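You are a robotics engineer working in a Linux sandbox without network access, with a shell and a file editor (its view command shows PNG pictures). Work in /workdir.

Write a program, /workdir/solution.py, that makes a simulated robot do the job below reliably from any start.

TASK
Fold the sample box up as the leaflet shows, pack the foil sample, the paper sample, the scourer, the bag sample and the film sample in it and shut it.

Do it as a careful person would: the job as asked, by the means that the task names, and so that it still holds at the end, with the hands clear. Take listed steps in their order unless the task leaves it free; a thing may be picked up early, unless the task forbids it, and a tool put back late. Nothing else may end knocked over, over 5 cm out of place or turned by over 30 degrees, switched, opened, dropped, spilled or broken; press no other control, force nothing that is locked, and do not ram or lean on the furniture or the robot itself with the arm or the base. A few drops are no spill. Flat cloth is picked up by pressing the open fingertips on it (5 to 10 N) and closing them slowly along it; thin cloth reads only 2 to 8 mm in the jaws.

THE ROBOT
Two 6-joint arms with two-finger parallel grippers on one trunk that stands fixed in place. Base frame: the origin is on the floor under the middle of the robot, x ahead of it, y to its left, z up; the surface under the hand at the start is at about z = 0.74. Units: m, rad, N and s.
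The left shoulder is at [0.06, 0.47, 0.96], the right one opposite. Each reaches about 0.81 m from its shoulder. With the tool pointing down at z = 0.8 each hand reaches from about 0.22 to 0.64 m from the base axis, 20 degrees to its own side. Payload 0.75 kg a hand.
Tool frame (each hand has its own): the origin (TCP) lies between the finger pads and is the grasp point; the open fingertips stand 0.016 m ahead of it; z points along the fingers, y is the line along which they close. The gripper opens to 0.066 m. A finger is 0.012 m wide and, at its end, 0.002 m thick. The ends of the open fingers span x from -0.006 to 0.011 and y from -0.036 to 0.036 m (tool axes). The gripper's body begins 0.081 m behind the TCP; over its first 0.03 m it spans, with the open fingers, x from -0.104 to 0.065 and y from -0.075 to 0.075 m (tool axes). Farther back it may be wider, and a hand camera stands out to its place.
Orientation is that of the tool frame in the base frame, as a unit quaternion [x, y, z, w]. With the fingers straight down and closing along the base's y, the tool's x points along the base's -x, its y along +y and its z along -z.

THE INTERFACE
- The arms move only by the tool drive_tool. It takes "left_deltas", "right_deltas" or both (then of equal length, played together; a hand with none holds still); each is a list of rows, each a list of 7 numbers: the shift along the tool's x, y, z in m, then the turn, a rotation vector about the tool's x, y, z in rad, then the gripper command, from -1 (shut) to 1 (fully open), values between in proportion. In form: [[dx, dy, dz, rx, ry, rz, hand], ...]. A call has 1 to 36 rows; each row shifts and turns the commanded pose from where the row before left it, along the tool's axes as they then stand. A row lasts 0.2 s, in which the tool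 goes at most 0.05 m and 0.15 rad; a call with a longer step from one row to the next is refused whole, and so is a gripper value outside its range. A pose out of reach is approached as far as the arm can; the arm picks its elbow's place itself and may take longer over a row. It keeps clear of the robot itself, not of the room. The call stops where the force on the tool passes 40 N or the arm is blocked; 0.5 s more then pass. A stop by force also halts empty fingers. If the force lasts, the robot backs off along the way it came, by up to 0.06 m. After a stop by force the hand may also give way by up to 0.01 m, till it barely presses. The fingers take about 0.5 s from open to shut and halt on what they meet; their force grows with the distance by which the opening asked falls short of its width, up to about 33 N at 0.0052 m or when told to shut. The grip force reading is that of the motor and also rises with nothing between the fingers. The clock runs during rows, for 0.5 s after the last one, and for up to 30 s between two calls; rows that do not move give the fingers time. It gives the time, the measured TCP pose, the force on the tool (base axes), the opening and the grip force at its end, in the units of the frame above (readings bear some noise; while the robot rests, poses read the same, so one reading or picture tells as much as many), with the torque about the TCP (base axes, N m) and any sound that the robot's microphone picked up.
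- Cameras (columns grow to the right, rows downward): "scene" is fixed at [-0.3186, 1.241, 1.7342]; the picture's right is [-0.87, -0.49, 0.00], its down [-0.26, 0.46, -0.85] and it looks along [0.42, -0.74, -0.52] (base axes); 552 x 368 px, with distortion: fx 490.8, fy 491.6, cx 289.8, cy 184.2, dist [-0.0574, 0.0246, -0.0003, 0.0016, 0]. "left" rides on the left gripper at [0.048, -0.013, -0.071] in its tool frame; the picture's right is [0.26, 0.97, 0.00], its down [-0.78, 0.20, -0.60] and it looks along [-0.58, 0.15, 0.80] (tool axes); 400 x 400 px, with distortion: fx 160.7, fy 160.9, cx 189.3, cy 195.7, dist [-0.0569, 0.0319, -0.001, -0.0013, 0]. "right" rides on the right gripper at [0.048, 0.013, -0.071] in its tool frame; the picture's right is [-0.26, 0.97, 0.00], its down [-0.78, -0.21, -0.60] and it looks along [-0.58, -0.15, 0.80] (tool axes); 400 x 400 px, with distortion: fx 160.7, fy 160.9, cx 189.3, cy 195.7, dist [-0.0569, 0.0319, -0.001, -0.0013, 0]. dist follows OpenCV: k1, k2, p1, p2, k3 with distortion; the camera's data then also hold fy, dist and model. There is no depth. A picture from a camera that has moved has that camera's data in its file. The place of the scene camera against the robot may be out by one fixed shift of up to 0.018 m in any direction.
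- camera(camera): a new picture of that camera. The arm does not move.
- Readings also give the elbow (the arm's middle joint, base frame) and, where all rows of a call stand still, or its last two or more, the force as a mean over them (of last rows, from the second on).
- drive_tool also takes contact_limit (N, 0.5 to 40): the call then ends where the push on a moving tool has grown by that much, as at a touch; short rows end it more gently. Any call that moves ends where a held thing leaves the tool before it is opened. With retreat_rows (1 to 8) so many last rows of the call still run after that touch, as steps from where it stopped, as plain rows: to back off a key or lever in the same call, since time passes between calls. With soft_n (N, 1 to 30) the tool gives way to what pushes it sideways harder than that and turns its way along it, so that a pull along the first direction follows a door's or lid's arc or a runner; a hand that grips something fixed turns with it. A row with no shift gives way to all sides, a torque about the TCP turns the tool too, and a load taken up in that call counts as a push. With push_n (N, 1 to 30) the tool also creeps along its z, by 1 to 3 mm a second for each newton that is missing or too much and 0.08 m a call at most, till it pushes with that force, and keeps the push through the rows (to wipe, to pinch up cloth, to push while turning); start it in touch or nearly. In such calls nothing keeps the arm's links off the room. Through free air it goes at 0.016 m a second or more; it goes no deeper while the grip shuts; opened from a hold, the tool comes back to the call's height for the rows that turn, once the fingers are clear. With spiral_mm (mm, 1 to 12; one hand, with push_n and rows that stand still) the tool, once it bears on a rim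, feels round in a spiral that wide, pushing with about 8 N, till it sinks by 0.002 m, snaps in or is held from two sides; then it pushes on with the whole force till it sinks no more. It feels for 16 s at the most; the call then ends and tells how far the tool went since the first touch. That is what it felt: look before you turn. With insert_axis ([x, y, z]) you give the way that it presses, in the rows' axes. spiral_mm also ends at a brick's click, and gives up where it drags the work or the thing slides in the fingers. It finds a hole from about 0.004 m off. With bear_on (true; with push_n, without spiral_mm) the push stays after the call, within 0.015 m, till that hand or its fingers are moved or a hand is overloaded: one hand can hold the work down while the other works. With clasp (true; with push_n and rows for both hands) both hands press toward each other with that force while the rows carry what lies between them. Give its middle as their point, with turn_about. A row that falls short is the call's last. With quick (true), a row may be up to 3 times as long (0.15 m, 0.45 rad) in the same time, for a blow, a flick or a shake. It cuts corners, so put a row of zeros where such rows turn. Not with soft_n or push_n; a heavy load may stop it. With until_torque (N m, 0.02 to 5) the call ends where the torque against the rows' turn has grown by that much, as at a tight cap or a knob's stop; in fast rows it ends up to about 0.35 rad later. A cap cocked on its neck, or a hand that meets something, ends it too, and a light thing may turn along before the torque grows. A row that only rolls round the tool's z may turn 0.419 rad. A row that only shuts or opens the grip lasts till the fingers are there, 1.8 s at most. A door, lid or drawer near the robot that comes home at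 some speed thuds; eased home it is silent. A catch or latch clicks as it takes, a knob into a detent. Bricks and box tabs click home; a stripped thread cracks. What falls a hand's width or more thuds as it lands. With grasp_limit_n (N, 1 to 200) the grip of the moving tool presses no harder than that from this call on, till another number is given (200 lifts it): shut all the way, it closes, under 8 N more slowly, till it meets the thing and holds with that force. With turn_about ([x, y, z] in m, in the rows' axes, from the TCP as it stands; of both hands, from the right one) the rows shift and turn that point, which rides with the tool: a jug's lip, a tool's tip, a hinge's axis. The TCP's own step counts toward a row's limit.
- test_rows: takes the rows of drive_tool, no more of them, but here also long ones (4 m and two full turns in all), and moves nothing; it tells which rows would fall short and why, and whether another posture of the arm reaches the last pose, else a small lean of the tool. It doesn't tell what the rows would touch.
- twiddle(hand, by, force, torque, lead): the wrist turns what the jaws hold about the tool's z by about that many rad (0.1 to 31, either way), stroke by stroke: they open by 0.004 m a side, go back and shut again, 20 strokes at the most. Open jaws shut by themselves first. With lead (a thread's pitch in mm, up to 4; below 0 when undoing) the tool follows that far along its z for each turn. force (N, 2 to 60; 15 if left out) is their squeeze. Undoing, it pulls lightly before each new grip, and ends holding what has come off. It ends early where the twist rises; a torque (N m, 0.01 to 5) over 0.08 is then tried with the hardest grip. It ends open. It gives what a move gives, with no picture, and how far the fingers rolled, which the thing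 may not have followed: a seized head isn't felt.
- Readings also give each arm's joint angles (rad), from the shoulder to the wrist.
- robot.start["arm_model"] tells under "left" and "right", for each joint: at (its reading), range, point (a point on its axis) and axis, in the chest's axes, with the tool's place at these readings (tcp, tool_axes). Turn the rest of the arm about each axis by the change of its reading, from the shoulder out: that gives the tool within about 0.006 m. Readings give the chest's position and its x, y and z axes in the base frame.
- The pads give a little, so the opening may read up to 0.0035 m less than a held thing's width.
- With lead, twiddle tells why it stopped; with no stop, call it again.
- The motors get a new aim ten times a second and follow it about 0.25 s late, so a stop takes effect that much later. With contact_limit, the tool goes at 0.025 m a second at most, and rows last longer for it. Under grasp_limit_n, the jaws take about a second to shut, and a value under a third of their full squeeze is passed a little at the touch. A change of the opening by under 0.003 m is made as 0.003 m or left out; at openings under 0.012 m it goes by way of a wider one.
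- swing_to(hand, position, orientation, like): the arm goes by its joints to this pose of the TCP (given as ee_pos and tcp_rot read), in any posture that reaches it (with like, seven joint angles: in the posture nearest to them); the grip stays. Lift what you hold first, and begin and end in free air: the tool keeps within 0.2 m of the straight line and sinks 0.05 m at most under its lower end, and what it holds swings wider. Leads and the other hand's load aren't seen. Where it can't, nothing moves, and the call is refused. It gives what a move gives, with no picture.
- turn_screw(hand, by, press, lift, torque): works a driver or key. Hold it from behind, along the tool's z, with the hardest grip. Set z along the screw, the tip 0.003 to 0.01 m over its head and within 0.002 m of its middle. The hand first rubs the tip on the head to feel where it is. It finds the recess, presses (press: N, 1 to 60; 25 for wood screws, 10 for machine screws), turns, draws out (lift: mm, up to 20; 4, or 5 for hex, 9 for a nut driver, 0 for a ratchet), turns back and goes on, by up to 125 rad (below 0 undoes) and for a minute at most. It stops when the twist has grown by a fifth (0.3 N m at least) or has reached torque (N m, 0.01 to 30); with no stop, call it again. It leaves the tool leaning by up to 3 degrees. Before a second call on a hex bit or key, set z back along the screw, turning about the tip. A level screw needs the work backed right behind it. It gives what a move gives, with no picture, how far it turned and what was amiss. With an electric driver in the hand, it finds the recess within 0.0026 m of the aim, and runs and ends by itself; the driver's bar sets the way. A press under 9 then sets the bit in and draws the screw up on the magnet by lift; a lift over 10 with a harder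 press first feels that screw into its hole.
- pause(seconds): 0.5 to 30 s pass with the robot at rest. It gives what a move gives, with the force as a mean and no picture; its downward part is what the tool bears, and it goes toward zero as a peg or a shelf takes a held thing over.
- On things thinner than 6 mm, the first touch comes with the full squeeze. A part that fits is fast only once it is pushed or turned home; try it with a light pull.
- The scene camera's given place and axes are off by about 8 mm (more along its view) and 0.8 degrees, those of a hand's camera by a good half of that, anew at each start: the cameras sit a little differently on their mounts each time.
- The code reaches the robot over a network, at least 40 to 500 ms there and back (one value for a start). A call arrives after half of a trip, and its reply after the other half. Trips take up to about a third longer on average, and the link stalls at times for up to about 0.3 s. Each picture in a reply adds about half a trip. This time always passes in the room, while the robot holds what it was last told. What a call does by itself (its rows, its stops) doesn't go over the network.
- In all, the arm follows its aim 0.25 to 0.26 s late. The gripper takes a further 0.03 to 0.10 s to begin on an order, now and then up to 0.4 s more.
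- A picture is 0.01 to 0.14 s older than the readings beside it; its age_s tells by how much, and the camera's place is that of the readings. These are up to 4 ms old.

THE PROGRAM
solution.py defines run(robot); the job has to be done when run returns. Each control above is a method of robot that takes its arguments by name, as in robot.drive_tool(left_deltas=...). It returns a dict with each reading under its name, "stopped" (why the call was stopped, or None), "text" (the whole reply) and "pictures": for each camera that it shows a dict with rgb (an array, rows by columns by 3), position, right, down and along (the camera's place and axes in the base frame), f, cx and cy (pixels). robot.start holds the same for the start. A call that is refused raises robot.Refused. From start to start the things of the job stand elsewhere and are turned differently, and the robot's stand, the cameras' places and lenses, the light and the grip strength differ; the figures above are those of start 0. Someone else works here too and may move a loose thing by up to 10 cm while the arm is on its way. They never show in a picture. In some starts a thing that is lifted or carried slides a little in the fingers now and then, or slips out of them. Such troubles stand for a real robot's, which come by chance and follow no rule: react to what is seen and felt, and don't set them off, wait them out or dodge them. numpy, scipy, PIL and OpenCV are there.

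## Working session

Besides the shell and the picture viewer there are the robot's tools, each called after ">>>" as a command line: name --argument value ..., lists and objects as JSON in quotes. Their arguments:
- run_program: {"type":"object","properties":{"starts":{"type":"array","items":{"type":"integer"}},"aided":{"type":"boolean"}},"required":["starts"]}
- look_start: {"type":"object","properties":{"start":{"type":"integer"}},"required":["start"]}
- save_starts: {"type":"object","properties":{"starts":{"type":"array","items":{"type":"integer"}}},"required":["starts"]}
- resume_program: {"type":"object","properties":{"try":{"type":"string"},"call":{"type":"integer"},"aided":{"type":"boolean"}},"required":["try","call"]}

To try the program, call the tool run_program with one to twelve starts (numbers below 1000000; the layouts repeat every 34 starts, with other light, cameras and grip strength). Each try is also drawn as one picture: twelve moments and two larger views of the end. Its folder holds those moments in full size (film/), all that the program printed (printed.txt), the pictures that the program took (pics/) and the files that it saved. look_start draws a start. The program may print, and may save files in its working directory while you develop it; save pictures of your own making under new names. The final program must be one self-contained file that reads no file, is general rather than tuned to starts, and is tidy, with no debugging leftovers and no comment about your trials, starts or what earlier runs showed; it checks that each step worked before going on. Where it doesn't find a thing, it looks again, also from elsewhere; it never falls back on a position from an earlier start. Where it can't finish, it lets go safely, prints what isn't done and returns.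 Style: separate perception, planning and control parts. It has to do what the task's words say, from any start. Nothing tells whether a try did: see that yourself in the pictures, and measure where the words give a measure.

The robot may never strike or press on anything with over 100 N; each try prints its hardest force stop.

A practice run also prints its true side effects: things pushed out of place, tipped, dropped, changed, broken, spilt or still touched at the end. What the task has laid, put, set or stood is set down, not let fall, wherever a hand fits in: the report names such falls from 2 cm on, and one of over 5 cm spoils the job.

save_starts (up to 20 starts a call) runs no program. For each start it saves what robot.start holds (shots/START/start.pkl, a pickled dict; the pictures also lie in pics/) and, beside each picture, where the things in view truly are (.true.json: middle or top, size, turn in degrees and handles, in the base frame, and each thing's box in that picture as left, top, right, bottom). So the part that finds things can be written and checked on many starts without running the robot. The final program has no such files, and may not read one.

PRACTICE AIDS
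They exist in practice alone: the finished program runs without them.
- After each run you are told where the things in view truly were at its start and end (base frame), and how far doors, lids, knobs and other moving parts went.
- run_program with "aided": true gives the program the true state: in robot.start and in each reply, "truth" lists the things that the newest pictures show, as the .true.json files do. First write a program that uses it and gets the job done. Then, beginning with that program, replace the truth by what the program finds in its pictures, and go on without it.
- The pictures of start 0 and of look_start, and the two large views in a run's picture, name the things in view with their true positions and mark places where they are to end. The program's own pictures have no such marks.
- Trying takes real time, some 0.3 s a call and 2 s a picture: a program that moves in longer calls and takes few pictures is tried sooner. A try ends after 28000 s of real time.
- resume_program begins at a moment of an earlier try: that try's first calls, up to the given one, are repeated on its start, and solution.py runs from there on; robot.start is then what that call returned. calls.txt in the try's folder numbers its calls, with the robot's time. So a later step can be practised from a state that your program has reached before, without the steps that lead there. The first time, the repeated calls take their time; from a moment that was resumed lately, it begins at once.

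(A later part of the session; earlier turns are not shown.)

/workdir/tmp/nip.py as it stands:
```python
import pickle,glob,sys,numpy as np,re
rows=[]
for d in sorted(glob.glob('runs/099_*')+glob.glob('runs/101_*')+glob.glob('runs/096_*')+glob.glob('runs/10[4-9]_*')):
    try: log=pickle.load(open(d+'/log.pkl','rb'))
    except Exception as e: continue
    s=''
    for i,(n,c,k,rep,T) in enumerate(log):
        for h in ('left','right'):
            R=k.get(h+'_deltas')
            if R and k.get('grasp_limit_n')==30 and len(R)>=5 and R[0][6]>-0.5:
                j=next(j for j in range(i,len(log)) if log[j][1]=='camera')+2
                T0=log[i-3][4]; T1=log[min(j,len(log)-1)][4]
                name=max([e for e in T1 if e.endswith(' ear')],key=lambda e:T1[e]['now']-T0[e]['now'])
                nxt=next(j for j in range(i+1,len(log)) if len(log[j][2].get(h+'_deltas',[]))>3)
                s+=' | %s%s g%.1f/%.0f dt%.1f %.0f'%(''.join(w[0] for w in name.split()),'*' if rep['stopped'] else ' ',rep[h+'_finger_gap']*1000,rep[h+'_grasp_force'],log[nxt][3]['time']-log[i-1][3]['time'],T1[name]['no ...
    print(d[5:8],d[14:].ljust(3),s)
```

View /workdir/runs/105_start241/film.png

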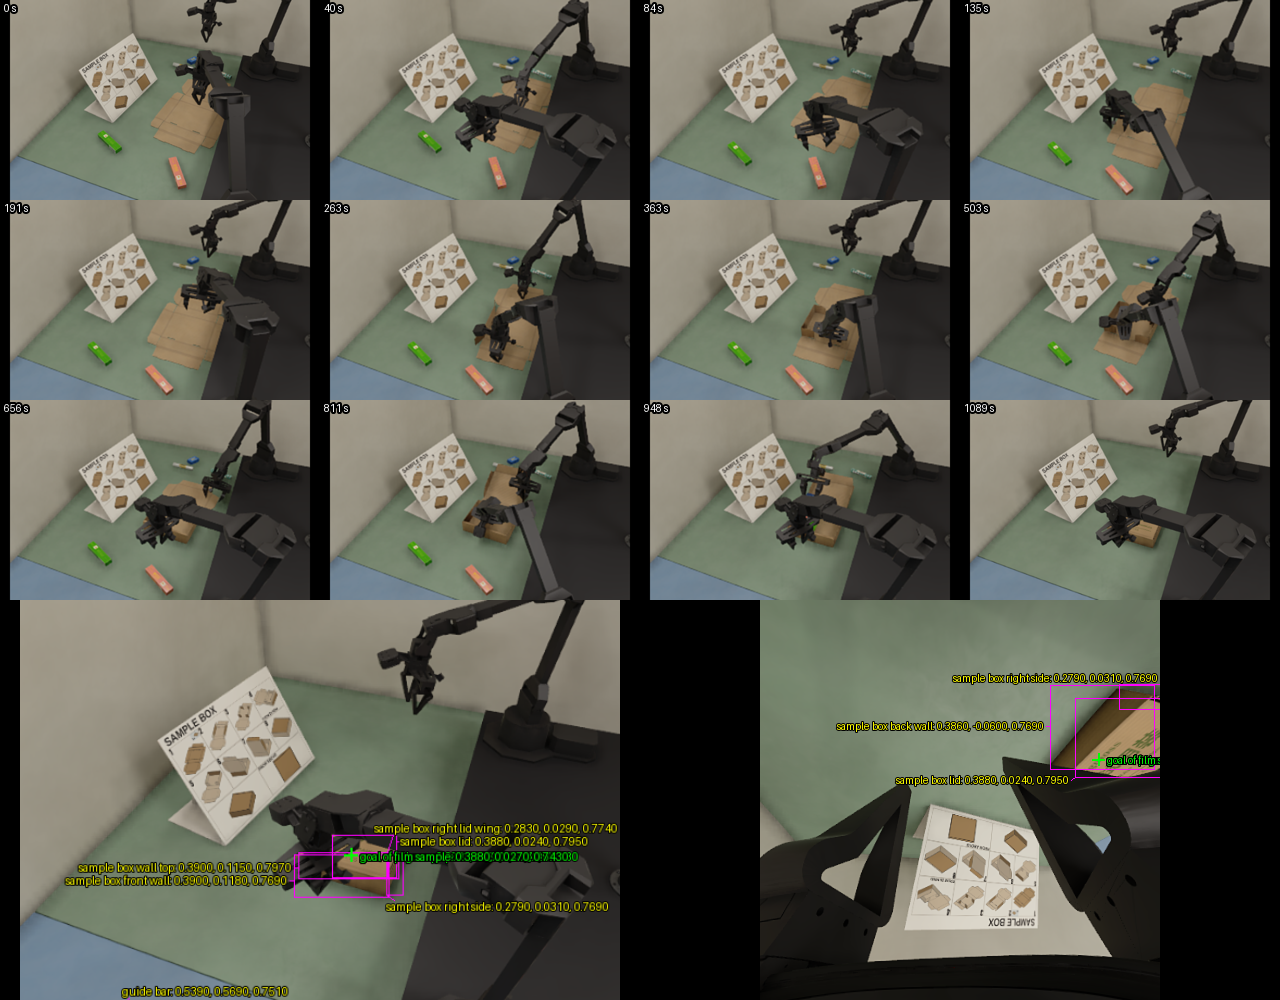

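>>> run_program --starts '[250,253,266,269,271,275,279,283]' --aided true

```text
start 250: the program ran to its end; ended at 818 s after 506 calls; force stops 3, the hardest at 40 N; side effects: film sample was let fall 4 cm into its place; picture: runs/106_start250/film.png
truly, at the start (base frame, m): sample box middle [0.381, 0.021, 0.741], turned 178.0 degrees; foil sample middle [0.408, 0.361, 0.751], turned -145.0 degrees; sample box inside top [0.381, 0.02, 0.743], turned 178.0 degrees; paper sample middle [0.596, 0.328, 0.751], turned -147.0 degrees; scourer middle [0.441, -0.547, 0.751], turned -35.0 degrees; bag sample middle [0.327, -0.404, 0.753], turned -16.0 degrees; film sample middle [0.508, -0.361, 0.753], turned 31.0 degrees; sample box front wall middle [0.384, 0.138, 0.741], turned to -0.0 degrees (shut 90.0, open 0.0); sample box wall top middle [0.385, 0.169, 0.741], turned to -0.0 degrees (shut 90.0, open 0.0); sample box right side middle [0.245, 0.025, 0.741], turned to 0.0 degrees (shut 90.0, open 0.0); sample box right front ear middle [0.248, 0.14, 0.741], turned to -0.0 degrees (shut 90.0, open 0.0); sample box inner wall middle [0.386, 0.199, 0.741], turned to -0.0 degrees (shut 90.0, open 0.0); sample box lid flap middle [0.372, -0.314, 0.741], turned to 0.0 degrees (shut 90.0, open 0.0); sample box lid middle [0.375, -0.207, 0.741], turned to 0.0 degrees (shut 90.0, open 0.0); sample box back wall middle [0.378, -0.095, 0.741], turned to -0.0 degrees (shut 90.0, open 0.0); sample box left side middle [0.518, 0.018, 0.741], turned to 0.0 degrees (shut 90.0, open 0.0)
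truly, at the end (base frame, m): sample box middle [0.42, 0.026, 0.741], turned 174.0 degrees; foil sample middle [0.408, 0.361, 0.751], turned -145.0 degrees; sample box inside top [0.42, 0.025, 0.743], turned 174.0 degrees; paper sample middle [0.596, 0.328, 0.751], turned -147.0 degrees; scourer middle [0.441, -0.547, 0.751], turned -35.0 degrees; bag sample middle [0.327, -0.404, 0.753], turned -16.0 degrees; film sample middle [0.511, -0.424, 0.753], turned 29.0 degrees; sample box inner wall middle [0.43, 0.132, 0.81], turned to 69.4 degrees (shut 90.0, open 0.0); sample box right back ear middle [0.329, -0.05, 0.772], turned to 91.5 degrees (shut 90.0, open 0.0); sample box left back ear middle [0.491, -0.067, 0.77], turned to 89.2 degrees (shut 90.0, open 0.0); sample box right side middle [0.309, 0.037, 0.769], turned to 84.6 degrees (shut 90.0, open 0.0); sample box left side middle [0.529, 0.015, 0.769], turned to 88.2 degrees (shut 90.0, open 0.0); sample box wall top middle [0.432, 0.15, 0.788], turned to 15.4 degrees (shut 90.0, open 0.0); sample box right front ear middle [0.346, 0.118, 0.772], turned to 92.4 degrees (shut 90.0, open 0.0); sample box left front ear middle [0.508, 0.103, 0.77], turned to 92.0 degrees (shut 90.0, open 0.0); sample box front wall middle [0.43, 0.132, 0.763], turned to 51.8 degrees (shut 90.0, open 0.0)
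truly, parts that move: sample box front wall turns from 90 (shut) to 0 (open) degrees: -0 at the start, -0.1 to 90.5 on the way, 51.8 at the end; sample box wall top turns from 90 (shut) to 0 (open) degrees: -0 at the start, -0.7 to 58.6 on the way, 15.4 at the end; sample box right side turns from 90 (shut) to 0 (open) degrees: 0 at the start, 0 to 159.7 on the way, 84.6 at the end; sample box right front ear turns from 90 (shut) to 0 (open) degrees: -0 at the start, -71.6 to 172 on the way, 92.4 at the end; sample box inner wall turns from 90 (shut) to 0 (open) degrees: -0 at the start, -0.1 to 133.8 on the way, 69.4 at the end; sample box lid flap turns from 90 (shut) to 0 (open) degrees: 0 at the start, 0 to 0.2 on the way, 0.2 at the end; sample box lid turns from 90 (shut) to 0 (open) degrees: 0 at the start, -0.8 to 0 on the way, -0.6 at the end; sample box back wall turns from 90 (shut) to 0 (open) degrees: -0 at the start, -0.1 to 1.2 on the way, 0.5 at the end
Backing off: the film sample has slipped out
Backing off: stopped in row 3 (left hand): the force on the tool passed its limit at 40 N (the readings are from after the stop); the commanded pose is now the measured one
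Backing off: stopped in row 3 (left hand): the force on the tool passed its limit at 40 N (the readings are from after the stop); the commanded pose is now the measured one
Backing off: stopped in row 3 (left hand): the force on the tool passed its limit at 40 N (the readings are from after the stop); the commanded pose is now the measured one

start 253: the program ran to its end; ended at 1033 s after 528 calls; force stops 2, the hardest at 40 N; side effects: none; picture: runs/106_start253/film.png
truly, at the start (base frame, m): sample box middle [0.39, -0.017, 0.741], turned -172.0 degrees; foil sample middle [0.363, 0.282, 0.751], turned 112.0 degrees; sample box inside top [0.39, -0.018, 0.743], turned -172.0 degrees; paper sample middle [0.535, 0.269, 0.751], turned -98.0 degrees; scourer middle [0.428, -0.535, 0.751], turned -169.0 degrees; bag sample middle [0.275, -0.499, 0.753], turned 28.0 degrees; film sample middle [0.598, -0.445, 0.753], turned 9.0 degrees; sample box front wall middle [0.372, 0.099, 0.741], turned to -0.0 degrees (shut 90.0, open 0.0); sample box wall top middle [0.368, 0.129, 0.741], turned to -0.0 degrees (shut 90.0, open 0.0); sample box right side middle [0.254, -0.037, 0.741], turned to 0.0 degrees (shut 90.0, open 0.0); sample box right front ear middle [0.238, 0.077, 0.741], turned to -0.0 degrees (shut 90.0, open 0.0); sample box inner wall middle [0.363, 0.159, 0.741], turned to -0.0 degrees (shut 90.0, open 0.0); sample box back wall middle [0.407, -0.132, 0.741], turned to -0.0 degrees (shut 90.0, open 0.0); sample box left side middle [0.525, 0.004, 0.741], turned to 0.0 degrees (shut 90.0, open 0.0); sample box left front ear middle [0.508, 0.117, 0.741], turned to -0.0 degrees (shut 90.0, open 0.0); sample box right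 back ear middle [0.272, -0.151, 0.741], turned to 0.0 degrees (shut 90.0, open 0.0)
truly, at the end (base frame, m): sample box middle [0.421, 0.017, 0.742], turned 173.0 degrees; foil sample middle [0.377, 0.389, 0.751], turned 0.0 degrees; sample box inside top [0.421, 0.016, 0.743], turned 173.0 degrees; paper sample middle [0.478, 0.345, 0.751], turned -90.0 degrees; scourer middle [0.428, -0.535, 0.751], turned -169.0 degrees; bag sample middle [0.275, -0.499, 0.753], turned 28.0 degrees; film sample middle [0.598, -0.445, 0.753], turned 9.0 degrees; sample box wall top middle [0.431, 0.103, 0.797], turned to 81.0 degrees (shut 90.0, open 0.0); sample box front wall middle [0.431, 0.106, 0.769], turned to 89.6 degrees (shut 90.0, open 0.0); sample box inner wall middle [0.43, 0.099, 0.771], turned to 98.1 degrees (shut 90.0, open 0.0); sample box lid flap middle [0.382, -0.316, 0.742], turned to 0.1 degrees (shut 90.0, open 0.0); sample box lid middle [0.394, -0.21, 0.741], turned to 0.0 degrees (shut 90.0, open 0.0); sample box right side middle [0.312, 0.03, 0.769], turned to 89.0 degrees (shut 90.0, open 0.0); sample box right lid wing middle [0.269, -0.198, 0.742], turned to 0.1 degrees (shut 90.0, open 0.0); sample box left side middle [0.528, 0.005, 0.769], turned to 91.4 degrees (shut 90.0, open 0.0); sample box left lid wing middle [0.519, -0.227, 0.742], turned to 0.0 degrees (shut 90.0, open 0.0)
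truly, parts that move: sample box front wall turns from 90 (shut) to 0 (open) degrees: -0 at the start, -0.1 to 90.6 on the way, 89.6 at the end; sample box wall top turns from 90 (shut) to 0 (open) degrees: -0 at the start, -0.7 to 82.3 on the way, 81 at the end; sample box right side turns from 90 (shut) to 0 (open) degrees: 0 at the start, 0 to 160.6 on the way, 89 at the end; sample box right front ear turns from 90 (shut) to 0 (open) degrees: -0 at the start, -75.2 to 168 on the way, 89.6 at the end; sample box inner wall turns from 90 (shut) to 0 (open) degrees: -0 at the start, -0.1 to 133.3 on the way, 98.1 at the end; sample box back wall turns from 90 (shut) to 0 (open) degrees: -0 at the start, -0.1 to 0.7 on the way, 0 at the end; sample box left side turns from 90 (shut) to 0 (open) degrees: 0 at the start, 0 to 159.1 on the way, 91.4 at the end; sample box left front ear turns from 90 (shut) to 0 (open) degrees: -0 at the start, -70.9 to 172 on the way, 89.6 at the end
Backing off: stopped in row 3 (left hand): the force on the tool passed its limit at 40 N (the readings are from after the stop); the commanded pose is now the measured one
Backing off: stopped in row 3 (left hand): the force on the tool passed its limit at 40 N (the readings are from after the stop); the commanded pose is now the measured one

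start 266: the program ran to its end; ended at 823 s after 587 calls; force stops 2, the hardest at 40 N; side effects: none; picture: runs/106_start266/film.png
truly, at the start (base frame, m): sample box middle [0.464, 0.006, 0.741], turned -174.0 degrees; foil sample middle [0.378, 0.435, 0.751], turned -142.0 degrees; sample box inside top [0.464, 0.004, 0.743], turned -174.0 degrees; paper sample middle [0.643, 0.258, 0.751], turned -123.0 degrees; scourer middle [0.389, -0.558, 0.751], turned 47.0 degrees; bag sample middle [0.336, -0.359, 0.753], turned -26.0 degrees; film sample middle [0.513, -0.401, 0.753], turned 9.0 degrees; sample box right front ear middle [0.316, 0.106, 0.741], turned to -0.0 degrees (shut 90.0, open 0.0); sample box front wall middle [0.452, 0.122, 0.741], turned to -0.0 degrees (shut 90.0, open 0.0); sample box wall top middle [0.449, 0.153, 0.741], turned to -0.0 degrees (shut 90.0, open 0.0); sample box right side middle [0.328, -0.008, 0.741], turned to 0.0 degrees (shut 90.0, open 0.0); sample box inner wall middle [0.446, 0.183, 0.741], turned to -0.0 degrees (shut 90.0, open 0.0); sample box right lid wing middle [0.362, -0.238, 0.741], turned to 0.0 degrees (shut 90.0, open 0.0); sample box right back ear middle [0.34, -0.123, 0.741], turned to 0.0 degrees (shut 90.0, open 0.0); sample box lid middle [0.487, -0.221, 0.741], turned to 0.0 degrees (shut 90.0, open 0.0); sample box lid flap middle [0.498, -0.328, 0.741], turned to 0.0 degrees (shut 90.0, open 0.0)
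truly, at the end (base frame, m): sample box middle [0.415, 0.023, 0.742], turned 174.0 degrees; foil sample middle [0.378, 0.435, 0.751], turned -142.0 degrees; sample box inside top [0.415, 0.021, 0.743], turned 174.0 degrees; paper sample middle [0.481, 0.347, 0.751], turned -120.0 degrees; scourer middle [0.389, -0.558, 0.751], turned 47.0 degrees; bag sample middle [0.394, -0.451, 0.753], turned -31.0 degrees; film sample middle [0.513, -0.401, 0.753], turned 9.0 degrees; sample box wall top middle [0.424, 0.109, 0.797], turned to 81.4 degrees (shut 90.0, open 0.0); sample box front wall middle [0.424, 0.112, 0.769], turned to 89.5 degrees (shut 90.0, open 0.0); sample box inner wall middle [0.423, 0.105, 0.77], turned to 97.7 degrees (shut 90.0, open 0.0); sample box lid flap middle [0.383, -0.311, 0.742], turned to 0.1 degrees (shut 90.0, open 0.0); sample box lid middle [0.393, -0.204, 0.741], turned to 0.0 degrees (shut 90.0, open 0.0); sample box right side middle [0.306, 0.034, 0.769], turned to 88.8 degrees (shut 90.0, open 0.0); sample box right lid wing middle [0.268, -0.196, 0.742], turned to 0.1 degrees (shut 90.0, open 0.0); sample box left side middle [0.524, 0.012, 0.769], turned to 88.8 degrees (shut 90.0, open 0.0); sample box left lid wing middle [0.519, -0.22, 0.742], turned to 0.1 degrees (shut 90.0, open 0.0)
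truly, parts that move: sample box right front ear turns from 90 (shut) to 0 (open) degrees: -0 at the start, -74 to 172 on the way, 89.6 at the end; sample box front wall turns from 90 (shut) to 0 (open) degrees: -0 at the start, -0.1 to 91.2 on the way, 89.5 at the end; sample box wall top turns from 90 (shut) to 0 (open) degrees: -0 at the start, -0 to 81.4 on the way, 81.4 at the end; sample box right side turns from 90 (shut) to 0 (open) degrees: 0 at the start, 0 to 160.5 on the way, 88.8 at the end; sample box inner wall turns from 90 (shut) to 0 (open) degrees: -0 at the start, -0.1 to 128.1 on the way, 97.7 at the end; sample box right lid wing turns from 90 (shut) to 0 (open) degrees: 0 at the start, 0 to 0.1 on the way, 0.1 at the end; sample box right back ear turns from 90 (shut) to 0 (open) degrees: 0 at the start, -73.9 to 172 on the way, 90.9 at the end; sample box lid turns from 90 (shut) to 0 (open) degrees: 0 at the start, -0.1 to 0 on the way, 0 at the end
Backing off: stopped in row 5 (left hand): the force on the tool passed its limit at 40 N (the readings are from after the stop); the commanded pose is now the measured one
Backing off: stopped in row 3 (left hand): the force on the tool passed its limit at 40 N (the readings are from after the stop); the commanded pose is now the measured one

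start 269: the program ran to its end; ended at 767 s after 464 calls; force stops 1, the hardest at 40 N; side effects: none; picture: runs/106_start269/film.png
truly, at the start (base frame, m): sample box middle [0.391, 0.066, 0.741], turned -166.0 degrees; foil sample middle [0.386, 0.408, 0.751], turned 75.0 degrees; sample box inside top [0.391, 0.065, 0.743], turned -166.0 degrees; paper sample middle [0.607, 0.36, 0.751], turned -158.0 degrees; scourer middle [0.576, -0.427, 0.751], turned -3.0 degrees; bag sample middle [0.317, -0.397, 0.753], turned -2.0 degrees; film sample middle [0.656, -0.329, 0.753], turned 14.0 degrees; sample box front wall middle [0.362, 0.18, 0.741], turned to -0.0 degrees (shut 90.0, open 0.0); sample box wall top middle [0.355, 0.21, 0.741], turned to -0.0 degrees (shut 90.0, open 0.0); sample box inner wall middle [0.347, 0.239, 0.741], turned to -0.0 degrees (shut 90.0, open 0.0); sample box left front ear middle [0.495, 0.211, 0.741], turned to -0.0 degrees (shut 90.0, open 0.0); sample box right front ear middle [0.23, 0.145, 0.741], turned to -0.0 degrees (shut 90.0, open 0.0); sample box left side middle [0.523, 0.1, 0.741], turned to 0.0 degrees (shut 90.0, open 0.0); sample box right side middle [0.258, 0.033, 0.741], turned to 0.0 degrees (shut 90.0, open 0.0); sample box right lid wing middle [0.325, -0.189, 0.741], turned to 0.0 degrees (shut 90.0, open 0.0); sample box right back ear middle [0.286, -0.079, 0.741], turned to 0.0 degrees (shut 90.0, open 0.0)
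truly, at the end (base frame, m): sample box middle [0.424, 0.021, 0.742], turned 175.0 degrees; sample box inside top [0.424, 0.02, 0.743], turned 175.0 degrees; paper sample middle [0.607, 0.36, 0.751], turned -158.0 degrees; scourer middle [0.576, -0.427, 0.751], turned -3.0 degrees; bag sample middle [0.317, -0.397, 0.753], turned -2.0 degrees; film sample middle [0.656, -0.329, 0.753], turned 14.0 degrees; sample box wall top middle [0.432, 0.107, 0.797], turned to 81.4 degrees (shut 90.0, open 0.0); sample box front wall middle [0.432, 0.11, 0.769], turned to 89.6 degrees (shut 90.0, open 0.0); sample box inner wall middle [0.432, 0.103, 0.77], turned to 97.8 degrees (shut 90.0, open 0.0); sample box lid flap middle [0.394, -0.313, 0.742], turned to 0.0 degrees (shut 90.0, open 0.0); sample box lid middle [0.404, -0.206, 0.741], turned to 0.0 degrees (shut 90.0, open 0.0); sample box right lid wing middle [0.278, -0.198, 0.742], turned to 0.1 degrees (shut 90.0, open 0.0); sample box right side middle [0.315, 0.031, 0.769], turned to 88.9 degrees (shut 90.0, open 0.0); sample box left side middle [0.532, 0.011, 0.769], turned to 91.3 degrees (shut 90.0, open 0.0); sample box left lid wing middle [0.529, -0.221, 0.742], turned to 0.0 degrees (shut 90.0, open 0.0); sample box right back ear middle [0.337, -0.056, 0.77], turned to 91.7 degrees (shut 90.0, open 0.0)
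truly, parts that move: sample box front wall turns from 90 (shut) to 0 (open) degrees: -0 at the start, -0.2 to 91.3 on the way, 89.6 at the end; sample box wall top turns from 90 (shut) to 0 (open) degrees: -0 at the start, -0.2 to 81.8 on the way, 81.4 at the end; sample box inner wall turns from 90 (shut) to 0 (open) degrees: -0 at the start, -0 to 132.4 on the way, 97.8 at the end; sample box left front ear turns from 90 (shut) to 0 (open) degrees: -0 at the start, -72.8 to 172 on the way, 89.6 at the end; sample box right front ear turns from 90 (shut) to 0 (open) degrees: -0 at the start, -69.1 to 172 on the way, 89.6 at the end; sample box left side turns from 90 (shut) to 0 (open) degrees: 0 at the start, 0 to 159.6 on the way, 91.3 at the end; sample box right side turns from 90 (shut) to 0 (open) degrees: 0 at the start, 0 to 159.3 on the way, 88.9 at the end; sample box right lid wing turns from 90 (shut) to 0 (open) degrees: 0 at the start, 0 to 0.1 on the way, 0.1 at the end
Backing off: stopped in row 4 (left hand): the force on the tool passed its limit at 40 N (the readings are from after the stop); the commanded pose is now the measured one

start 271: the program ran to its end; ended at 757 s after 513 calls; force stops 0; side effects: none; picture: runs/106_start271/film.png
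truly, at the start (base frame, m): sample box middle [0.447, 0.021, 0.742], turned -173.0 degrees; foil sample middle [0.5, 0.424, 0.751], turned -78.0 degrees; sample box inside top [0.447, 0.02, 0.743], turned -173.0 degrees; paper sample middle [0.436, 0.3, 0.751], turned 17.0 degrees; scourer middle [0.569, -0.506, 0.751], turned -99.0 degrees; bag sample middle [0.32, -0.393, 0.753], turned 11.0 degrees; film sample middle [0.587, -0.399, 0.753], turned -6.0 degrees; sample box right lid wing middle [0.352, -0.225, 0.741], turned to 0.0 degrees (shut 90.0, open 0.0); sample box right front ear middle [0.296, 0.118, 0.742], turned to 0.0 degrees (shut 90.0, open 0.0); sample box lid middle [0.476, -0.205, 0.741], turned to 0.0 degrees (shut 90.0, open 0.0); sample box front wall middle [0.432, 0.137, 0.741], turned to 0.0 degrees (shut 90.0, open 0.0); sample box right side middle [0.311, 0.004, 0.742], turned to 0.0 degrees (shut 90.0, open 0.0); sample box wall top middle [0.428, 0.168, 0.741], turned to 0.0 degrees (shut 90.0, open 0.0); sample box lid flap middle [0.49, -0.311, 0.742], turned to 0.0 degrees (shut 90.0, open 0.0); sample box inner wall middle [0.424, 0.198, 0.741], turned to 0.0 degrees (shut 90.0, open 0.0); sample box right back ear middle [0.326, -0.111, 0.742], turned to 0.0 degrees (shut 90.0, open 0.0)
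truly, at the end (base frame, m): sample box middle [0.417, 0.031, 0.742], turned 177.0 degrees; foil sample middle [0.5, 0.424, 0.751], turned -78.0 degrees; sample box inside top [0.417, 0.029, 0.743], turned 177.0 degrees; paper sample middle [0.373, 0.347, 0.751], turned 31.0 degrees; scourer middle [0.569, -0.506, 0.751], turned -99.0 degrees; bag sample middle [0.381, -0.431, 0.753], turned 30.0 degrees; film sample middle [0.587, -0.399, 0.753], turned -6.0 degrees; sample box wall top middle [0.422, 0.116, 0.797], turned to 79.1 degrees (shut 90.0, open 0.0); sample box front wall middle [0.422, 0.12, 0.769], turned to 89.6 degrees (shut 90.0, open 0.0); sample box inner wall middle [0.422, 0.113, 0.771], turned to 100.0 degrees (shut 90.0, open 0.0); sample box lid flap middle [0.397, -0.304, 0.742], turned to 0.1 degrees (shut 90.0, open 0.0); sample box lid middle [0.403, -0.197, 0.741], turned to 0.0 degrees (shut 90.0, open 0.0); sample box right side middle [0.307, 0.037, 0.769], turned to 88.8 degrees (shut 90.0, open 0.0); sample box right lid wing middle [0.277, -0.193, 0.742], turned to 0.1 degrees (shut 90.0, open 0.0); sample box left side middle [0.526, 0.024, 0.769], turned to 89.3 degrees (shut 90.0, open 0.0); sample box left lid wing middle [0.529, -0.208, 0.742], turned to 0.0 degrees (shut 90.0, open 0.0)
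truly, parts that move: sample box right lid wing turns from 90 (shut) to 0 (open) degrees: 0 at the start, 0 to 0.1 on the way, 0.1 at the end; sample box right front ear turns from 90 (shut) to 0 (open) degrees: 0 at the start, -76.1 to 172 on the way, 89.6 at the end; sample box lid turns from 90 (shut) to 0 (open) degrees: 0 at the start, 0 to 0 on the way, 0 at the end; sample box front wall turns from 90 (shut) to 0 (open) degrees: 0 at the start, -0.1 to 91.2 on the way, 89.6 at the end; sample box right side turns from 90 (shut) to 0 (open) degrees: 0 at the start, 0 to 161 on the way, 88.8 at the end; sample box wall top turns from 90 (shut) to 0 (open) degrees: 0 at the start, -0.2 to 79.7 on the way, 79.1 at the end; sample box lid flap turns from 90 (shut) to 0 (open) degrees: 0 at the start, 0 to 0.1 on the way, 0.1 at the end; sample box inner wall turns from 90 (shut) to 0 (open) degrees: 0 at the start, -0.1 to 128.1 on the way, 100 at the end

start 275: the program ran to its end; ended at 731 s after 505 calls; force stops 1, the hardest at 40 N; side effects: none; picture: runs/106_start275/film.png
truly, at the start (base frame, m): sample box middle [0.34, -0.067, 0.741], turned 172.0 degrees; foil sample middle [0.304, 0.271, 0.751], turned 126.0 degrees; sample box inside top [0.34, -0.069, 0.743], turned 172.0 degrees; paper sample middle [0.644, 0.222, 0.751], turned -25.0 degrees; scourer middle [0.477, -0.569, 0.751], turned 58.0 degrees; bag sample middle [0.275, -0.479, 0.753], turned -17.0 degrees; film sample middle [0.516, -0.475, 0.753], turned -4.0 degrees; sample box left lid wing middle [0.434, -0.314, 0.741], turned to 0.0 degrees (shut 90.0, open 0.0); sample box front wall middle [0.356, 0.049, 0.741], turned to -0.0 degrees (shut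 90.0, open 0.0); sample box right front ear middle [0.22, 0.065, 0.741], turned to -0.0 degrees (shut 90.0, open 0.0); sample box right side middle [0.205, -0.049, 0.741], turned to 0.0 degrees (shut 90.0, open 0.0); sample box wall top middle [0.36, 0.079, 0.741], turned to -0.0 degrees (shut 90.0, open 0.0); sample box lid middle [0.309, -0.293, 0.741], turned to 0.0 degrees (shut 90.0, open 0.0); sample box lid flap middle [0.295, -0.399, 0.741], turned to 0.0 degrees (shut 90.0, open 0.0); sample box inner wall middle [0.364, 0.109, 0.741], turned to -0.0 degrees (shut 90.0, open 0.0); sample box left back ear middle [0.46, -0.2, 0.741], turned to 0.0 degrees (shut 90.0, open 0.0)
truly, at the end (base frame, m): sample box middle [0.416, 0.019, 0.742], turned 174.0 degrees; foil sample middle [0.362, 0.326, 0.751], turned 149.0 degrees; sample box inside top [0.416, 0.017, 0.743], turned 174.0 degrees; paper sample middle [0.481, 0.353, 0.751], turned 149.0 degrees; scourer middle [0.477, -0.569, 0.751], turned 58.0 degrees; bag sample middle [0.275, -0.479, 0.753], turned -17.0 degrees; film sample middle [0.516, -0.475, 0.753], turned -4.0 degrees; sample box wall top middle [0.424, 0.104, 0.797], turned to 80.0 degrees (shut 90.0, open 0.0); sample box front wall middle [0.425, 0.108, 0.769], turned to 89.6 degrees (shut 90.0, open 0.0); sample box inner wall middle [0.424, 0.101, 0.771], turned to 99.1 degrees (shut 90.0, open 0.0); sample box lid flap middle [0.382, -0.315, 0.742], turned to 0.0 degrees (shut 90.0, open 0.0); sample box lid middle [0.393, -0.208, 0.741], turned to 0.0 degrees (shut 90.0, open 0.0); sample box right lid wing middle [0.267, -0.199, 0.742], turned to 0.1 degrees (shut 90.0, open 0.0); sample box right side middle [0.307, 0.03,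 0.769], turned to 88.8 degrees (shut 90.0, open 0.0); sample box left side middle [0.524, 0.008, 0.769], turned to 89.5 degrees (shut 90.0, open 0.0); sample box left lid wing middle [0.518, -0.224, 0.742], turned to 0.2 degrees (shut 90.0, open 0.0)
truly, parts that move: sample box left lid wing turns from 90 (shut) to 0 (open) degrees: 0 at the start, 0 to 0.2 on the way, 0.2 at the end; sample box front wall turns from 90 (shut) to 0 (open) degrees: -0 at the start, -0.1 to 91.2 on the way, 89.6 at the end; sample box right front ear turns from 90 (shut) to 0 (open) degrees: -0 at the start, -70.6 to 172 on the way, 89.6 at the end; sample box right side turns from 90 (shut) to 0 (open) degrees: 0 at the start, 0 to 159.4 on the way, 88.8 at the end; sample box wall top turns from 90 (shut) to 0 (open) degrees: -0 at the start, -0.6 to 80.1 on the way, 80 at the end; sample box lid turns from 90 (shut) to 0 (open) degrees: 0 at the start, 0 to 0 on the way, 0 at the end; sample box lid flap turns from 90 (shut) to 0 (open) degrees: 0 at the start, 0 to 0 on the way, 0 at the end; sample box inner wall turns from 90 (shut) to 0 (open) degrees: -0 at the start, -0.1 to 131.5 on the way, 99.1 at the end
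Backing off: stopped in row 3 (left hand): the force on the tool passed its limit at 40 N (the readings are from after the stop); the commanded pose is now the measured one

start 279: the program ran to its end; ended at 1057 s after 635 calls; force stops 8, the hardest at 63 N; side effects: none; picture: runs/106_start279/film.png
truly, at the start (base frame, m): sample box middle [0.383, 0.061, 0.741], turned 167.0 degrees; foil sample middle [0.421, 0.372, 0.751], turned -85.0 degrees; sample box inside top [0.382, 0.06, 0.743], turned 167.0 degrees; paper sample middle [0.558, 0.312, 0.751], turned 82.0 degrees; scourer middle [0.537, -0.557, 0.751], turned -163.0 degrees; bag sample middle [0.354, -0.336, 0.753], turned 14.0 degrees; film sample middle [0.502, -0.405, 0.753], turned 7.0 degrees; sample box right side middle [0.249, 0.092, 0.741], turned to 0.0 degrees (shut 90.0, open 0.0); sample box front wall middle [0.409, 0.175, 0.741], turned to -0.0 degrees (shut 90.0, open 0.0); sample box lid flap middle [0.307, -0.265, 0.741], turned to 0.0 degrees (shut 90.0, open 0.0); sample box right front ear middle [0.275, 0.204, 0.741], turned to -0.0 degrees (shut 90.0, open 0.0); sample box wall top middle [0.416, 0.205, 0.741], turned to -0.0 degrees (shut 90.0, open 0.0); sample box left lid wing middle [0.454, -0.193, 0.741], turned to 0.0 degrees (shut 90.0, open 0.0); sample box lid middle [0.331, -0.161, 0.741], turned to 0.0 degrees (shut 90.0, open 0.0); sample box back wall middle [0.356, -0.053, 0.741], turned to -0.0 degrees (shut 90.0, open 0.0); sample box inner wall middle [0.422, 0.235, 0.741], turned to -0.0 degrees (shut 90.0, open 0.0)
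truly, at the end (base frame, m): sample box middle [0.433, 0.024, 0.742], turned 174.0 degrees; foil sample middle [0.421, 0.372, 0.751], turned -85.0 degrees; sample box inside top [0.433, 0.022, 0.743], turned 174.0 degrees; paper sample middle [0.503, 0.358, 0.751], turned 90.0 degrees; scourer middle [0.537, -0.557, 0.751], turned -163.0 degrees; bag sample middle [0.387, -0.484, 0.753], turned -1.0 degrees; film sample middle [0.504, -0.422, 0.753], turned 8.0 degrees; sample box inner wall middle [0.443, 0.129, 0.808], turned to 76.8 degrees (shut 90.0, open 0.0); sample box right back ear middle [0.343, -0.052, 0.771], turned to 91.8 degrees (shut 90.0, open 0.0); sample box right side middle [0.322, 0.035, 0.769], turned to 85.5 degrees (shut 90.0, open 0.0); sample box left back ear middle [0.504, -0.069, 0.769], turned to 89.3 degrees (shut 90.0, open 0.0); sample box left side middle [0.541, 0.013, 0.769], turned to 90.1 degrees (shut 90.0, open 0.0); sample box wall top middle [0.445, 0.148, 0.788], turned to 11.5 degrees (shut 90.0, open 0.0); sample box right front ear middle [0.36, 0.115, 0.771], turned to 94.0 degrees (shut 90.0, open 0.0); sample box front wall middle [0.443, 0.13, 0.763], turned to 51.6 degrees (shut 90.0, open 0.0); sample box left front ear middle [0.52, 0.101, 0.769], turned to 90.7 degrees (shut 90.0, open 0.0)
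truly, parts that move: sample box right side turns from 90 (shut) to 0 (open) degrees: 0 at the start, 0 to 159.6 on the way, 85.5 at the end; sample box front wall turns from 90 (shut) to 0 (open) degrees: -0 at the start, -0.1 to 90.5 on the way, 51.6 at the end; sample box lid flap turns from 90 (shut) to 0 (open) degrees: 0 at the start, 0 to 0 on the way, 0 at the end; sample box right front ear turns from 90 (shut) to 0 (open) degrees: -0 at the start, -70.9 to 172 on the way, 94 at the end; sample box wall top turns from 90 (shut) to 0 (open) degrees: -0 at the start, -2.1 to 58.5 on the way, 11.5 at the end; sample box left lid wing turns from 90 (shut) to 0 (open) degrees: 0 at the start, 0 to 0.1 on the way, 0.1 at the end; sample box lid turns from 90 (shut) to 0 (open) degrees: 0 at the start, -0.1 to 0.1 on the way, 0.1 at the end; sample box back wall turns from 90 (shut) to 0 (open) degrees: -0 at the start, -0.1 to 2.2 on the way, -0.1 at the end
Backing off: stopped in row 5 (left hand): the force on the tool passed its limit at 56 N (the readings are from after the stop); the commanded pose is now the measured one
Backing off: stopped in row 5 (left hand): the force on the tool passed its limit at 60 N (the readings are from after the stop); the commanded pose is now the measured one
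Backing off: stopped in row 5 (left hand): the force on the tool passed its limit at 63 N (the readings are from after the stop); the commanded pose is now the measured one
Backing off: stopped in row 5 (left hand): the force on the tool passed its limit at 54 N (the readings are from after the stop); the commanded pose is now the measured one
Backing off: stopped in row 5 (left hand): the force on the tool passed its limit at 58 N (the readings are from after the stop); the commanded pose is now the measured one
Backing off: the box does not look as it should
Backing off: the box does not look as it should
Backing off: the box does not look as it should
Backing off: stopped in row 4 (left hand): the force on the tool passed its limit at 40 N (the readings are from after the stop); the commanded pose is now the measured one
Backing off: stopped in row 7 (left hand): the force on the tool passed its limit at 40 N (the readings are from after the stop); the commanded pose is now the measured one
Backing off: stopped in row 3 (left hand): the force on the tool passed its limit at 40 N (the readings are from after the stop); the commanded pose is now the measured one

start 283: the program ran to its end; ended at 843 s after 484 calls; force stops 0; side effects: none; picture: runs/106_start283/film.png
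truly, at the start (base frame, m): sample box middle [0.398, 0.075, 0.741], turned 175.0 degrees; foil sample middle [0.374, 0.401, 0.751], turned 176.0 degrees; sample box inside top [0.398, 0.073, 0.743], turned 175.0 degrees; paper sample middle [0.626, 0.31, 0.751], turned -31.0 degrees; scourer middle [0.331, -0.442, 0.751], turned -58.0 degrees; bag sample middle [0.344, -0.331, 0.753], turned -2.0 degrees; film sample middle [0.547, -0.335, 0.753], turned 11.0 degrees; sample box lid flap middle [0.368, -0.259, 0.741], turned to 0.0 degrees (shut 90.0, open 0.0); sample box lid middle [0.377, -0.152, 0.741], turned to 0.0 degrees (shut 90.0, open 0.0); sample box right side middle [0.262, 0.088, 0.741], turned to 0.0 degrees (shut 90.0, open 0.0); sample box right lid wing middle [0.251, -0.144, 0.741], turned to 0.0 degrees (shut 90.0, open 0.0); sample box left lid wing middle [0.502, -0.167, 0.741], turned to 0.0 degrees (shut 90.0, open 0.0); sample box right front ear middle [0.272, 0.202, 0.741], turned to -0.0 degrees (shut 90.0, open 0.0); sample box front wall middle [0.409, 0.191, 0.741], turned to -0.0 degrees (shut 90.0, open 0.0); sample box wall top middle [0.411, 0.222, 0.741], turned to -0.0 degrees (shut 90.0, open 0.0); sample box back wall middle [0.387, -0.041, 0.741], turned to -0.0 degrees (shut 90.0, open 0.0)
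truly, at the end (base frame, m): sample box middle [0.415, 0.033, 0.742], turned 175.0 degrees; sample box inside top [0.415, 0.031, 0.743], turned 175.0 degrees; paper sample middle [0.626, 0.31, 0.751], turned -31.0 degrees; scourer middle [0.331, -0.442, 0.751], turned -58.0 degrees; bag sample middle [0.486, -0.476, 0.753], turned 0.0 degrees; film sample middle [0.483, -0.401, 0.753], turned 1.0 degrees; sample box wall top middle [0.422, 0.118, 0.797], turned to 80.3 degrees (shut 90.0, open 0.0); sample box front wall middle [0.423, 0.122, 0.769], turned to 89.6 degrees (shut 90.0, open 0.0); sample box inner wall middle [0.422, 0.115, 0.771], turned to 98.9 degrees (shut 90.0, open 0.0); sample box lid flap middle [0.388, -0.302, 0.742], turned to 0.0 degrees (shut 90.0, open 0.0); sample box lid middle [0.397, -0.195, 0.741], turned to -0.0 degrees (shut 90.0, open 0.0); sample box left side middle [0.524, 0.024, 0.769], turned to 90.3 degrees (shut 90.0, open 0.0); sample box right side middle [0.307, 0.041, 0.769], turned to 89.9 degrees (shut 90.0, open 0.0); sample box right lid wing middle [0.271, -0.188, 0.742], turned to 0.1 degrees (shut 90.0, open 0.0); sample box left lid wing middle [0.522, -0.208, 0.742], turned to 0.1 degrees (shut 90.0, open 0.0); sample box right back ear middle [0.329, -0.045, 0.769], turned to 93.5 degrees (shut 90.0, open 0.0)
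truly, parts that move: sample box lid flap turns from 90 (shut) to 0 (open) degrees: 0 at the start, 0 to 0 on the way, 0 at the end; sample box lid turns from 90 (shut) to 0 (open) degrees: 0 at the start, -0.1 to 0 on the way, -0 at the end; sample box right side turns from 90 (shut) to 0 (open) degrees: 0 at the start, 0 to 160.8 on the way, 89.9 at the end; sample box right lid wing turns from 90 (shut) to 0 (open) degrees: 0 at the start, 0 to 0.1 on the way, 0.1 at the end; sample box left lid wing turns from 90 (shut) to 0 (open) degrees: 0 at the start, 0 to 0.1 on the way, 0.1 at the end; sample box right front ear turns from 90 (shut) to 0 (open) degrees: -0 at the start, -75.8 to 172 on the way, 89.6 at the end; sample box front wall turns from 90 (shut) to 0 (open) degrees: -0 at the start, -0.1 to 90.6 on the way, 89.6 at the end; sample box wall top turns from 90 (shut) to 0 (open) degrees: -0 at the start, -0.4 to 81.5 on the way, 80.3 at the end
```

```bash
cd /workdir; sed -n '/^3 /,$p' runs/106_start279/out.txt | cut -c1-150 | grep -v "Backing off: stopped"; python3 tmp/nip.py | tail -8
```

```text
3 #93 t152 place the blank for its far side
  #97 t158 [375.8, 65.6, -12.9] e(-7 5 0.1) a0.98 
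  #109 t178 [338.3, 28.3, -1.8] e(-7 4 0.2) a0.99 
4 #109 t178 fold up the far side
  #126 t208 [332.2, 27.6, -0.5] e(-6 5 0.5) a0.99 fs=17/17
  #147 t242 [331.0, 28.8, 0.3] e(-4 5 -0.7) a0.98 fs=93/89 ffe=-30/-32 fbe=-30/-32
5 #147 t242 fold in the far ears
  #151 t247 [329.7, 28.6, 0.5] e(-5 5 -0.5) a0.97 ffe=-31/-32
  #163 t272 [330.1, 27.5, 0.1] e(-6 4 0.1) a0.97 fs=90/89 ffe=76/75
  #174 t289 [328.8, 28.4, 0.6] e(-5 4 -0.4) a0.96 fs=91/90 ffe=94/91
  #184 t302 [330.5, 26.9, 0.3] e(-6 4 0.3) a0.99 fbe=-32/-32
  #196 t327 [333.2, 25.9, 0.1] e(-5 3 0.1) a0.98 fs=91/90 fbe=77/76
  #207 t343 [333.1, 25.5, -0.3] e(-5 3 -0.3) a0.98 fs=92/90 fbe=91/90
6 #207 t343 place the blank for its near side
  #214 t353 [332.4, 26.7, -0.4] e(-6 5 -0.4) a0.99 
  #225 t372 [408.7, 28.8, -3.2] e(-5 5 -0.2) a0.99 
  #236 t390 [416.0, 29.9, -3.0] e(-6 5 -0.0) a0.99 
7 #236 t390 fold up the near side
  #253 t418 [423.4, 28.8, -4.2] e(-6 5 -0.2) a0.99 ns=12/16
  #269 t446 [424.5, 27.0, -4.8] e(-5 5 -0.8) a0.96 ns=85/85 nfe=-41/-35 nbe=-35/-35
8 #269 t446 fold in the near ears
  #273 t451 [423.4, 26.9, -4.3] e(-6 5 -0.3) a0.98 nfe=-35/-35
  #285 t478 [417.5, 29.7, -3.1] e(-5 5 -0.1) a0.93 ns=84/85 nfe=77/75
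  #290 STOP stopped in row 5 (left hand): the held thing left the tool; the commanded pose is now the measured one
  #296 t495 [423.9, 37.3, -5.8] e(-6 4 0.2) a0.98 ns=83/84 nfe=94/94
  #306 t512 [425.5, 34.8, -6.0] e(-6 4 0.0) a0.99 nbe=-34/-35
  #318 t535 [420.2, 32.9, -6.7] e(-5 3 0.3) a0.94 ns=83/86 nbe=77/76
  #329 t552 [420.7, 33.5, -6.7] e(-4 3 0.3) a0.96 ns=83/86 nbe=93/92
9 #329 t552 raise the front wall
  #349 t586 [419.4, 30.9, -6.8] e(-6 5 0.2) a0.99 iw=16/14
  #362 t612 [421.0, 30.9, -7.1] e(-5 5 -0.1) a0.98 iw=58/55
  #372 t629 [421.2, 30.4, -7.2] e(-5 4 -0.2) a0.95 fw=22/20 iw=55/55
10 #372 t629 roll the inner wall over and latch it
  #382 STOP stopped in row 3 (left hand): the held thing left the tool; the commanded pose is now the measured one
  skip latch
  #394 t669 [429.1, 22.9, -10.2] e(-1 26 -0.2) a0.86 fw=86/52 ~wt=36/30 iw=55/77 ~ffe=94/89 ~nfe=94/89
  #398 t673 [430.1, 27.2, -10.0] e(0 30 0.0) a0.72 ~fw=86/52 ~wt=36/30 ~iw=55/77 ~ffe=94/89 ~nfe=94/89
  #401 STOP stopped in row 5 (left hand): the force on the tool passed its limit at 56 N (the readings are from after the stop); the commanded
  #416 t702 [436.1, 16.3, -10.1] e(-1 27 -0.1) a0.75 ~fw=86/48 ~wt=36/30 ~iw=55/77
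  #419 STOP stopped in row 5 (left hand): the force on the tool passed its limit at 60 N (the readings are from after the stop); the commanded
  #434 t731 [442.4, 0.9, -10.1] e(-2 21 -0.1) a0.74 ~fw=86/47 ~wt=36/30 ~iw=55/77
  #437 STOP stopped in row 5 (left hand): the force on the tool passed its limit at 63 N (the readings are from after the stop); the commanded
  #452 t760 [449.2, -7.2, -10.2] e(-2 20 -0.2) a0.72 ~fw=86/47 ~wt=36/30 ~iw=55/77
  #455 STOP stopped in row 5 (left hand): the force on the tool passed its limit at 54 N (the readings are from after the stop); the commanded
  #470 t790 [457.6, -12.3, -10.1] e(-1 24 -0.1) a0.70 ~fw=86/47 ~wt=36/30 ~iw=55/77
  #473 STOP stopped in row 5 (left hand): the force on the tool passed its limit at 58 N (the readings are from after the stop); the commanded
  #488 t819 [457.6, -12.3, -10.1] e(-8 32 -0.1) a0.40 ~fw=86/46 ~wt=36/30 ~iw=55/77
 ! Backing off: the box does not look as it should
  #500 t835 [457.6, -12.3, -10.1] e(-8 32 -0.1) a0.40 ~fw=86/46 ~wt=36/30 ~iw=55/77
 ! Backing off: the box does not look as it should
 ! Backing off: the box does not look as it should
  #512 t852 [461.2, -40.7, -9.8] e(-5 3 0.2) a0.93 fw=45/46 ~wt=36/30 iw=66/77
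  #517 t860 [461.7, -40.8, -10.2] e(-4 3 -0.2) a0.96 ~wt=36/30 ~iw=66/77
  #528 t879 [420.8, 33.3, -3.9] e(-6 8 0.1) a0.97 ~fw=45/40 ~wt=36/28 ~iw=66/72 ~nfe=94/78
  #543 STOP stopped in row 4 (left hand): the force on the tool passed its limit at 40 N (the readings are from after the stop); the commanded
  #558 t930 [428.4, 27.0, -6.3] e(-6 4 -0.3) a0.98 fw=51/52 ~wt=36/26 iw=67/77
  #572 STOP stopped in row 7 (left hand): the force on the tool passed its limit at 40 N (the readings are from after the stop); the commanded
  #587 t980 [429.8, 24.1, -8.2] e(-5 4 -0.2) a0.96 fw=49/52 ~wt=36/14 iw=56/77
  #592 t987 [429.8, 24.5, -8.2] e(-5 5 -0.2) a0.95 ~wt=36/14 ~iw=56/77
  #605 t1007 [419.1, 35.8, -3.1] e(-8 10 -0.1) a0.93 ~fw=49/45 ~wt=36/14 ~iw=56/75 ~ns=83/78
  #619 STOP stopped in row 3 (left hand): the force on the tool passed its limit at 40 N (the readings are from after the stop); the commanded
  #634 t1056 [427.6, 28.6, -5.8] e(-5 5 0.2) a0.96 fw=49/52 ~wt=36/12 iw=56/77
FAILED stopped in row 3 (left hand): the force on the tool passed its limit at 40 N (the readings are from after the stop); the commanded pose is now 
end #635 t1056 fw=52 wt=12 iw=77 bw=-0 ld=0 f=0 fs=90 ffe=91 fbe=89 fw=0 ns=86 nfe=94 nbe=92 nw=0
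106 250  | lfe  g7.7/13 dt4.2 92 | lbe  g8.4/3 dt3.8 90 | rfe  g8.4/14 dt4.2 92 | rbe  g8.4/21 dt4.3 92
106 253  | lfe  g8.4/3 dt4.8 93 | lbe  g8.1/29 dt4.6 92 | rfe  g12.0/1 dt4.6 92 | rbe  g8.7/4 dt4.8 93
106 266  | lfe  g8.3/4 dt3.9 89 | lbe  g8.3/18 dt3.4 89 | rfe  g8.6/10 dt3.3 89 | rbe  g8.3/20 dt3.8 92
106 269  | lfe  g8.1/8 dt4.3 90 | lbe  g8.4/13 dt4.4 92 | rfe  g8.4/7 dt4.0 91 | rbe  g8.7/2 dt4.4 92
106 271  | lfe  g8.1/6 dt3.5 89 | lbe  g8.5/8 dt4.0 89 | rfe  g8.5/10 dt3.4 89 | rbe  g8.9/6 dt4.2 91
106 275  | lfe  g8.3/8 dt3.9 92 | lbe* g8.3/12 dt4.1 93 | rfe  g8.3/14 dt3.4 89 | rbe  g8.6/4 dt3.4 89
106 279  | lfe  g8.6/4 dt3.9 91 | lbe  g8.3/13 dt3.9 90 | rfe* g8.3/12 dt4.8 94 | rbe  g7.9/21 dt4.4 92
106 283  | lfe  g8.1/10 dt4.0 90 | lbe  g8.5/9 dt4.0 90 | rfe* g8.8/2 dt4.6 93 | rbe* g8.5/13 dt5.0 94
```

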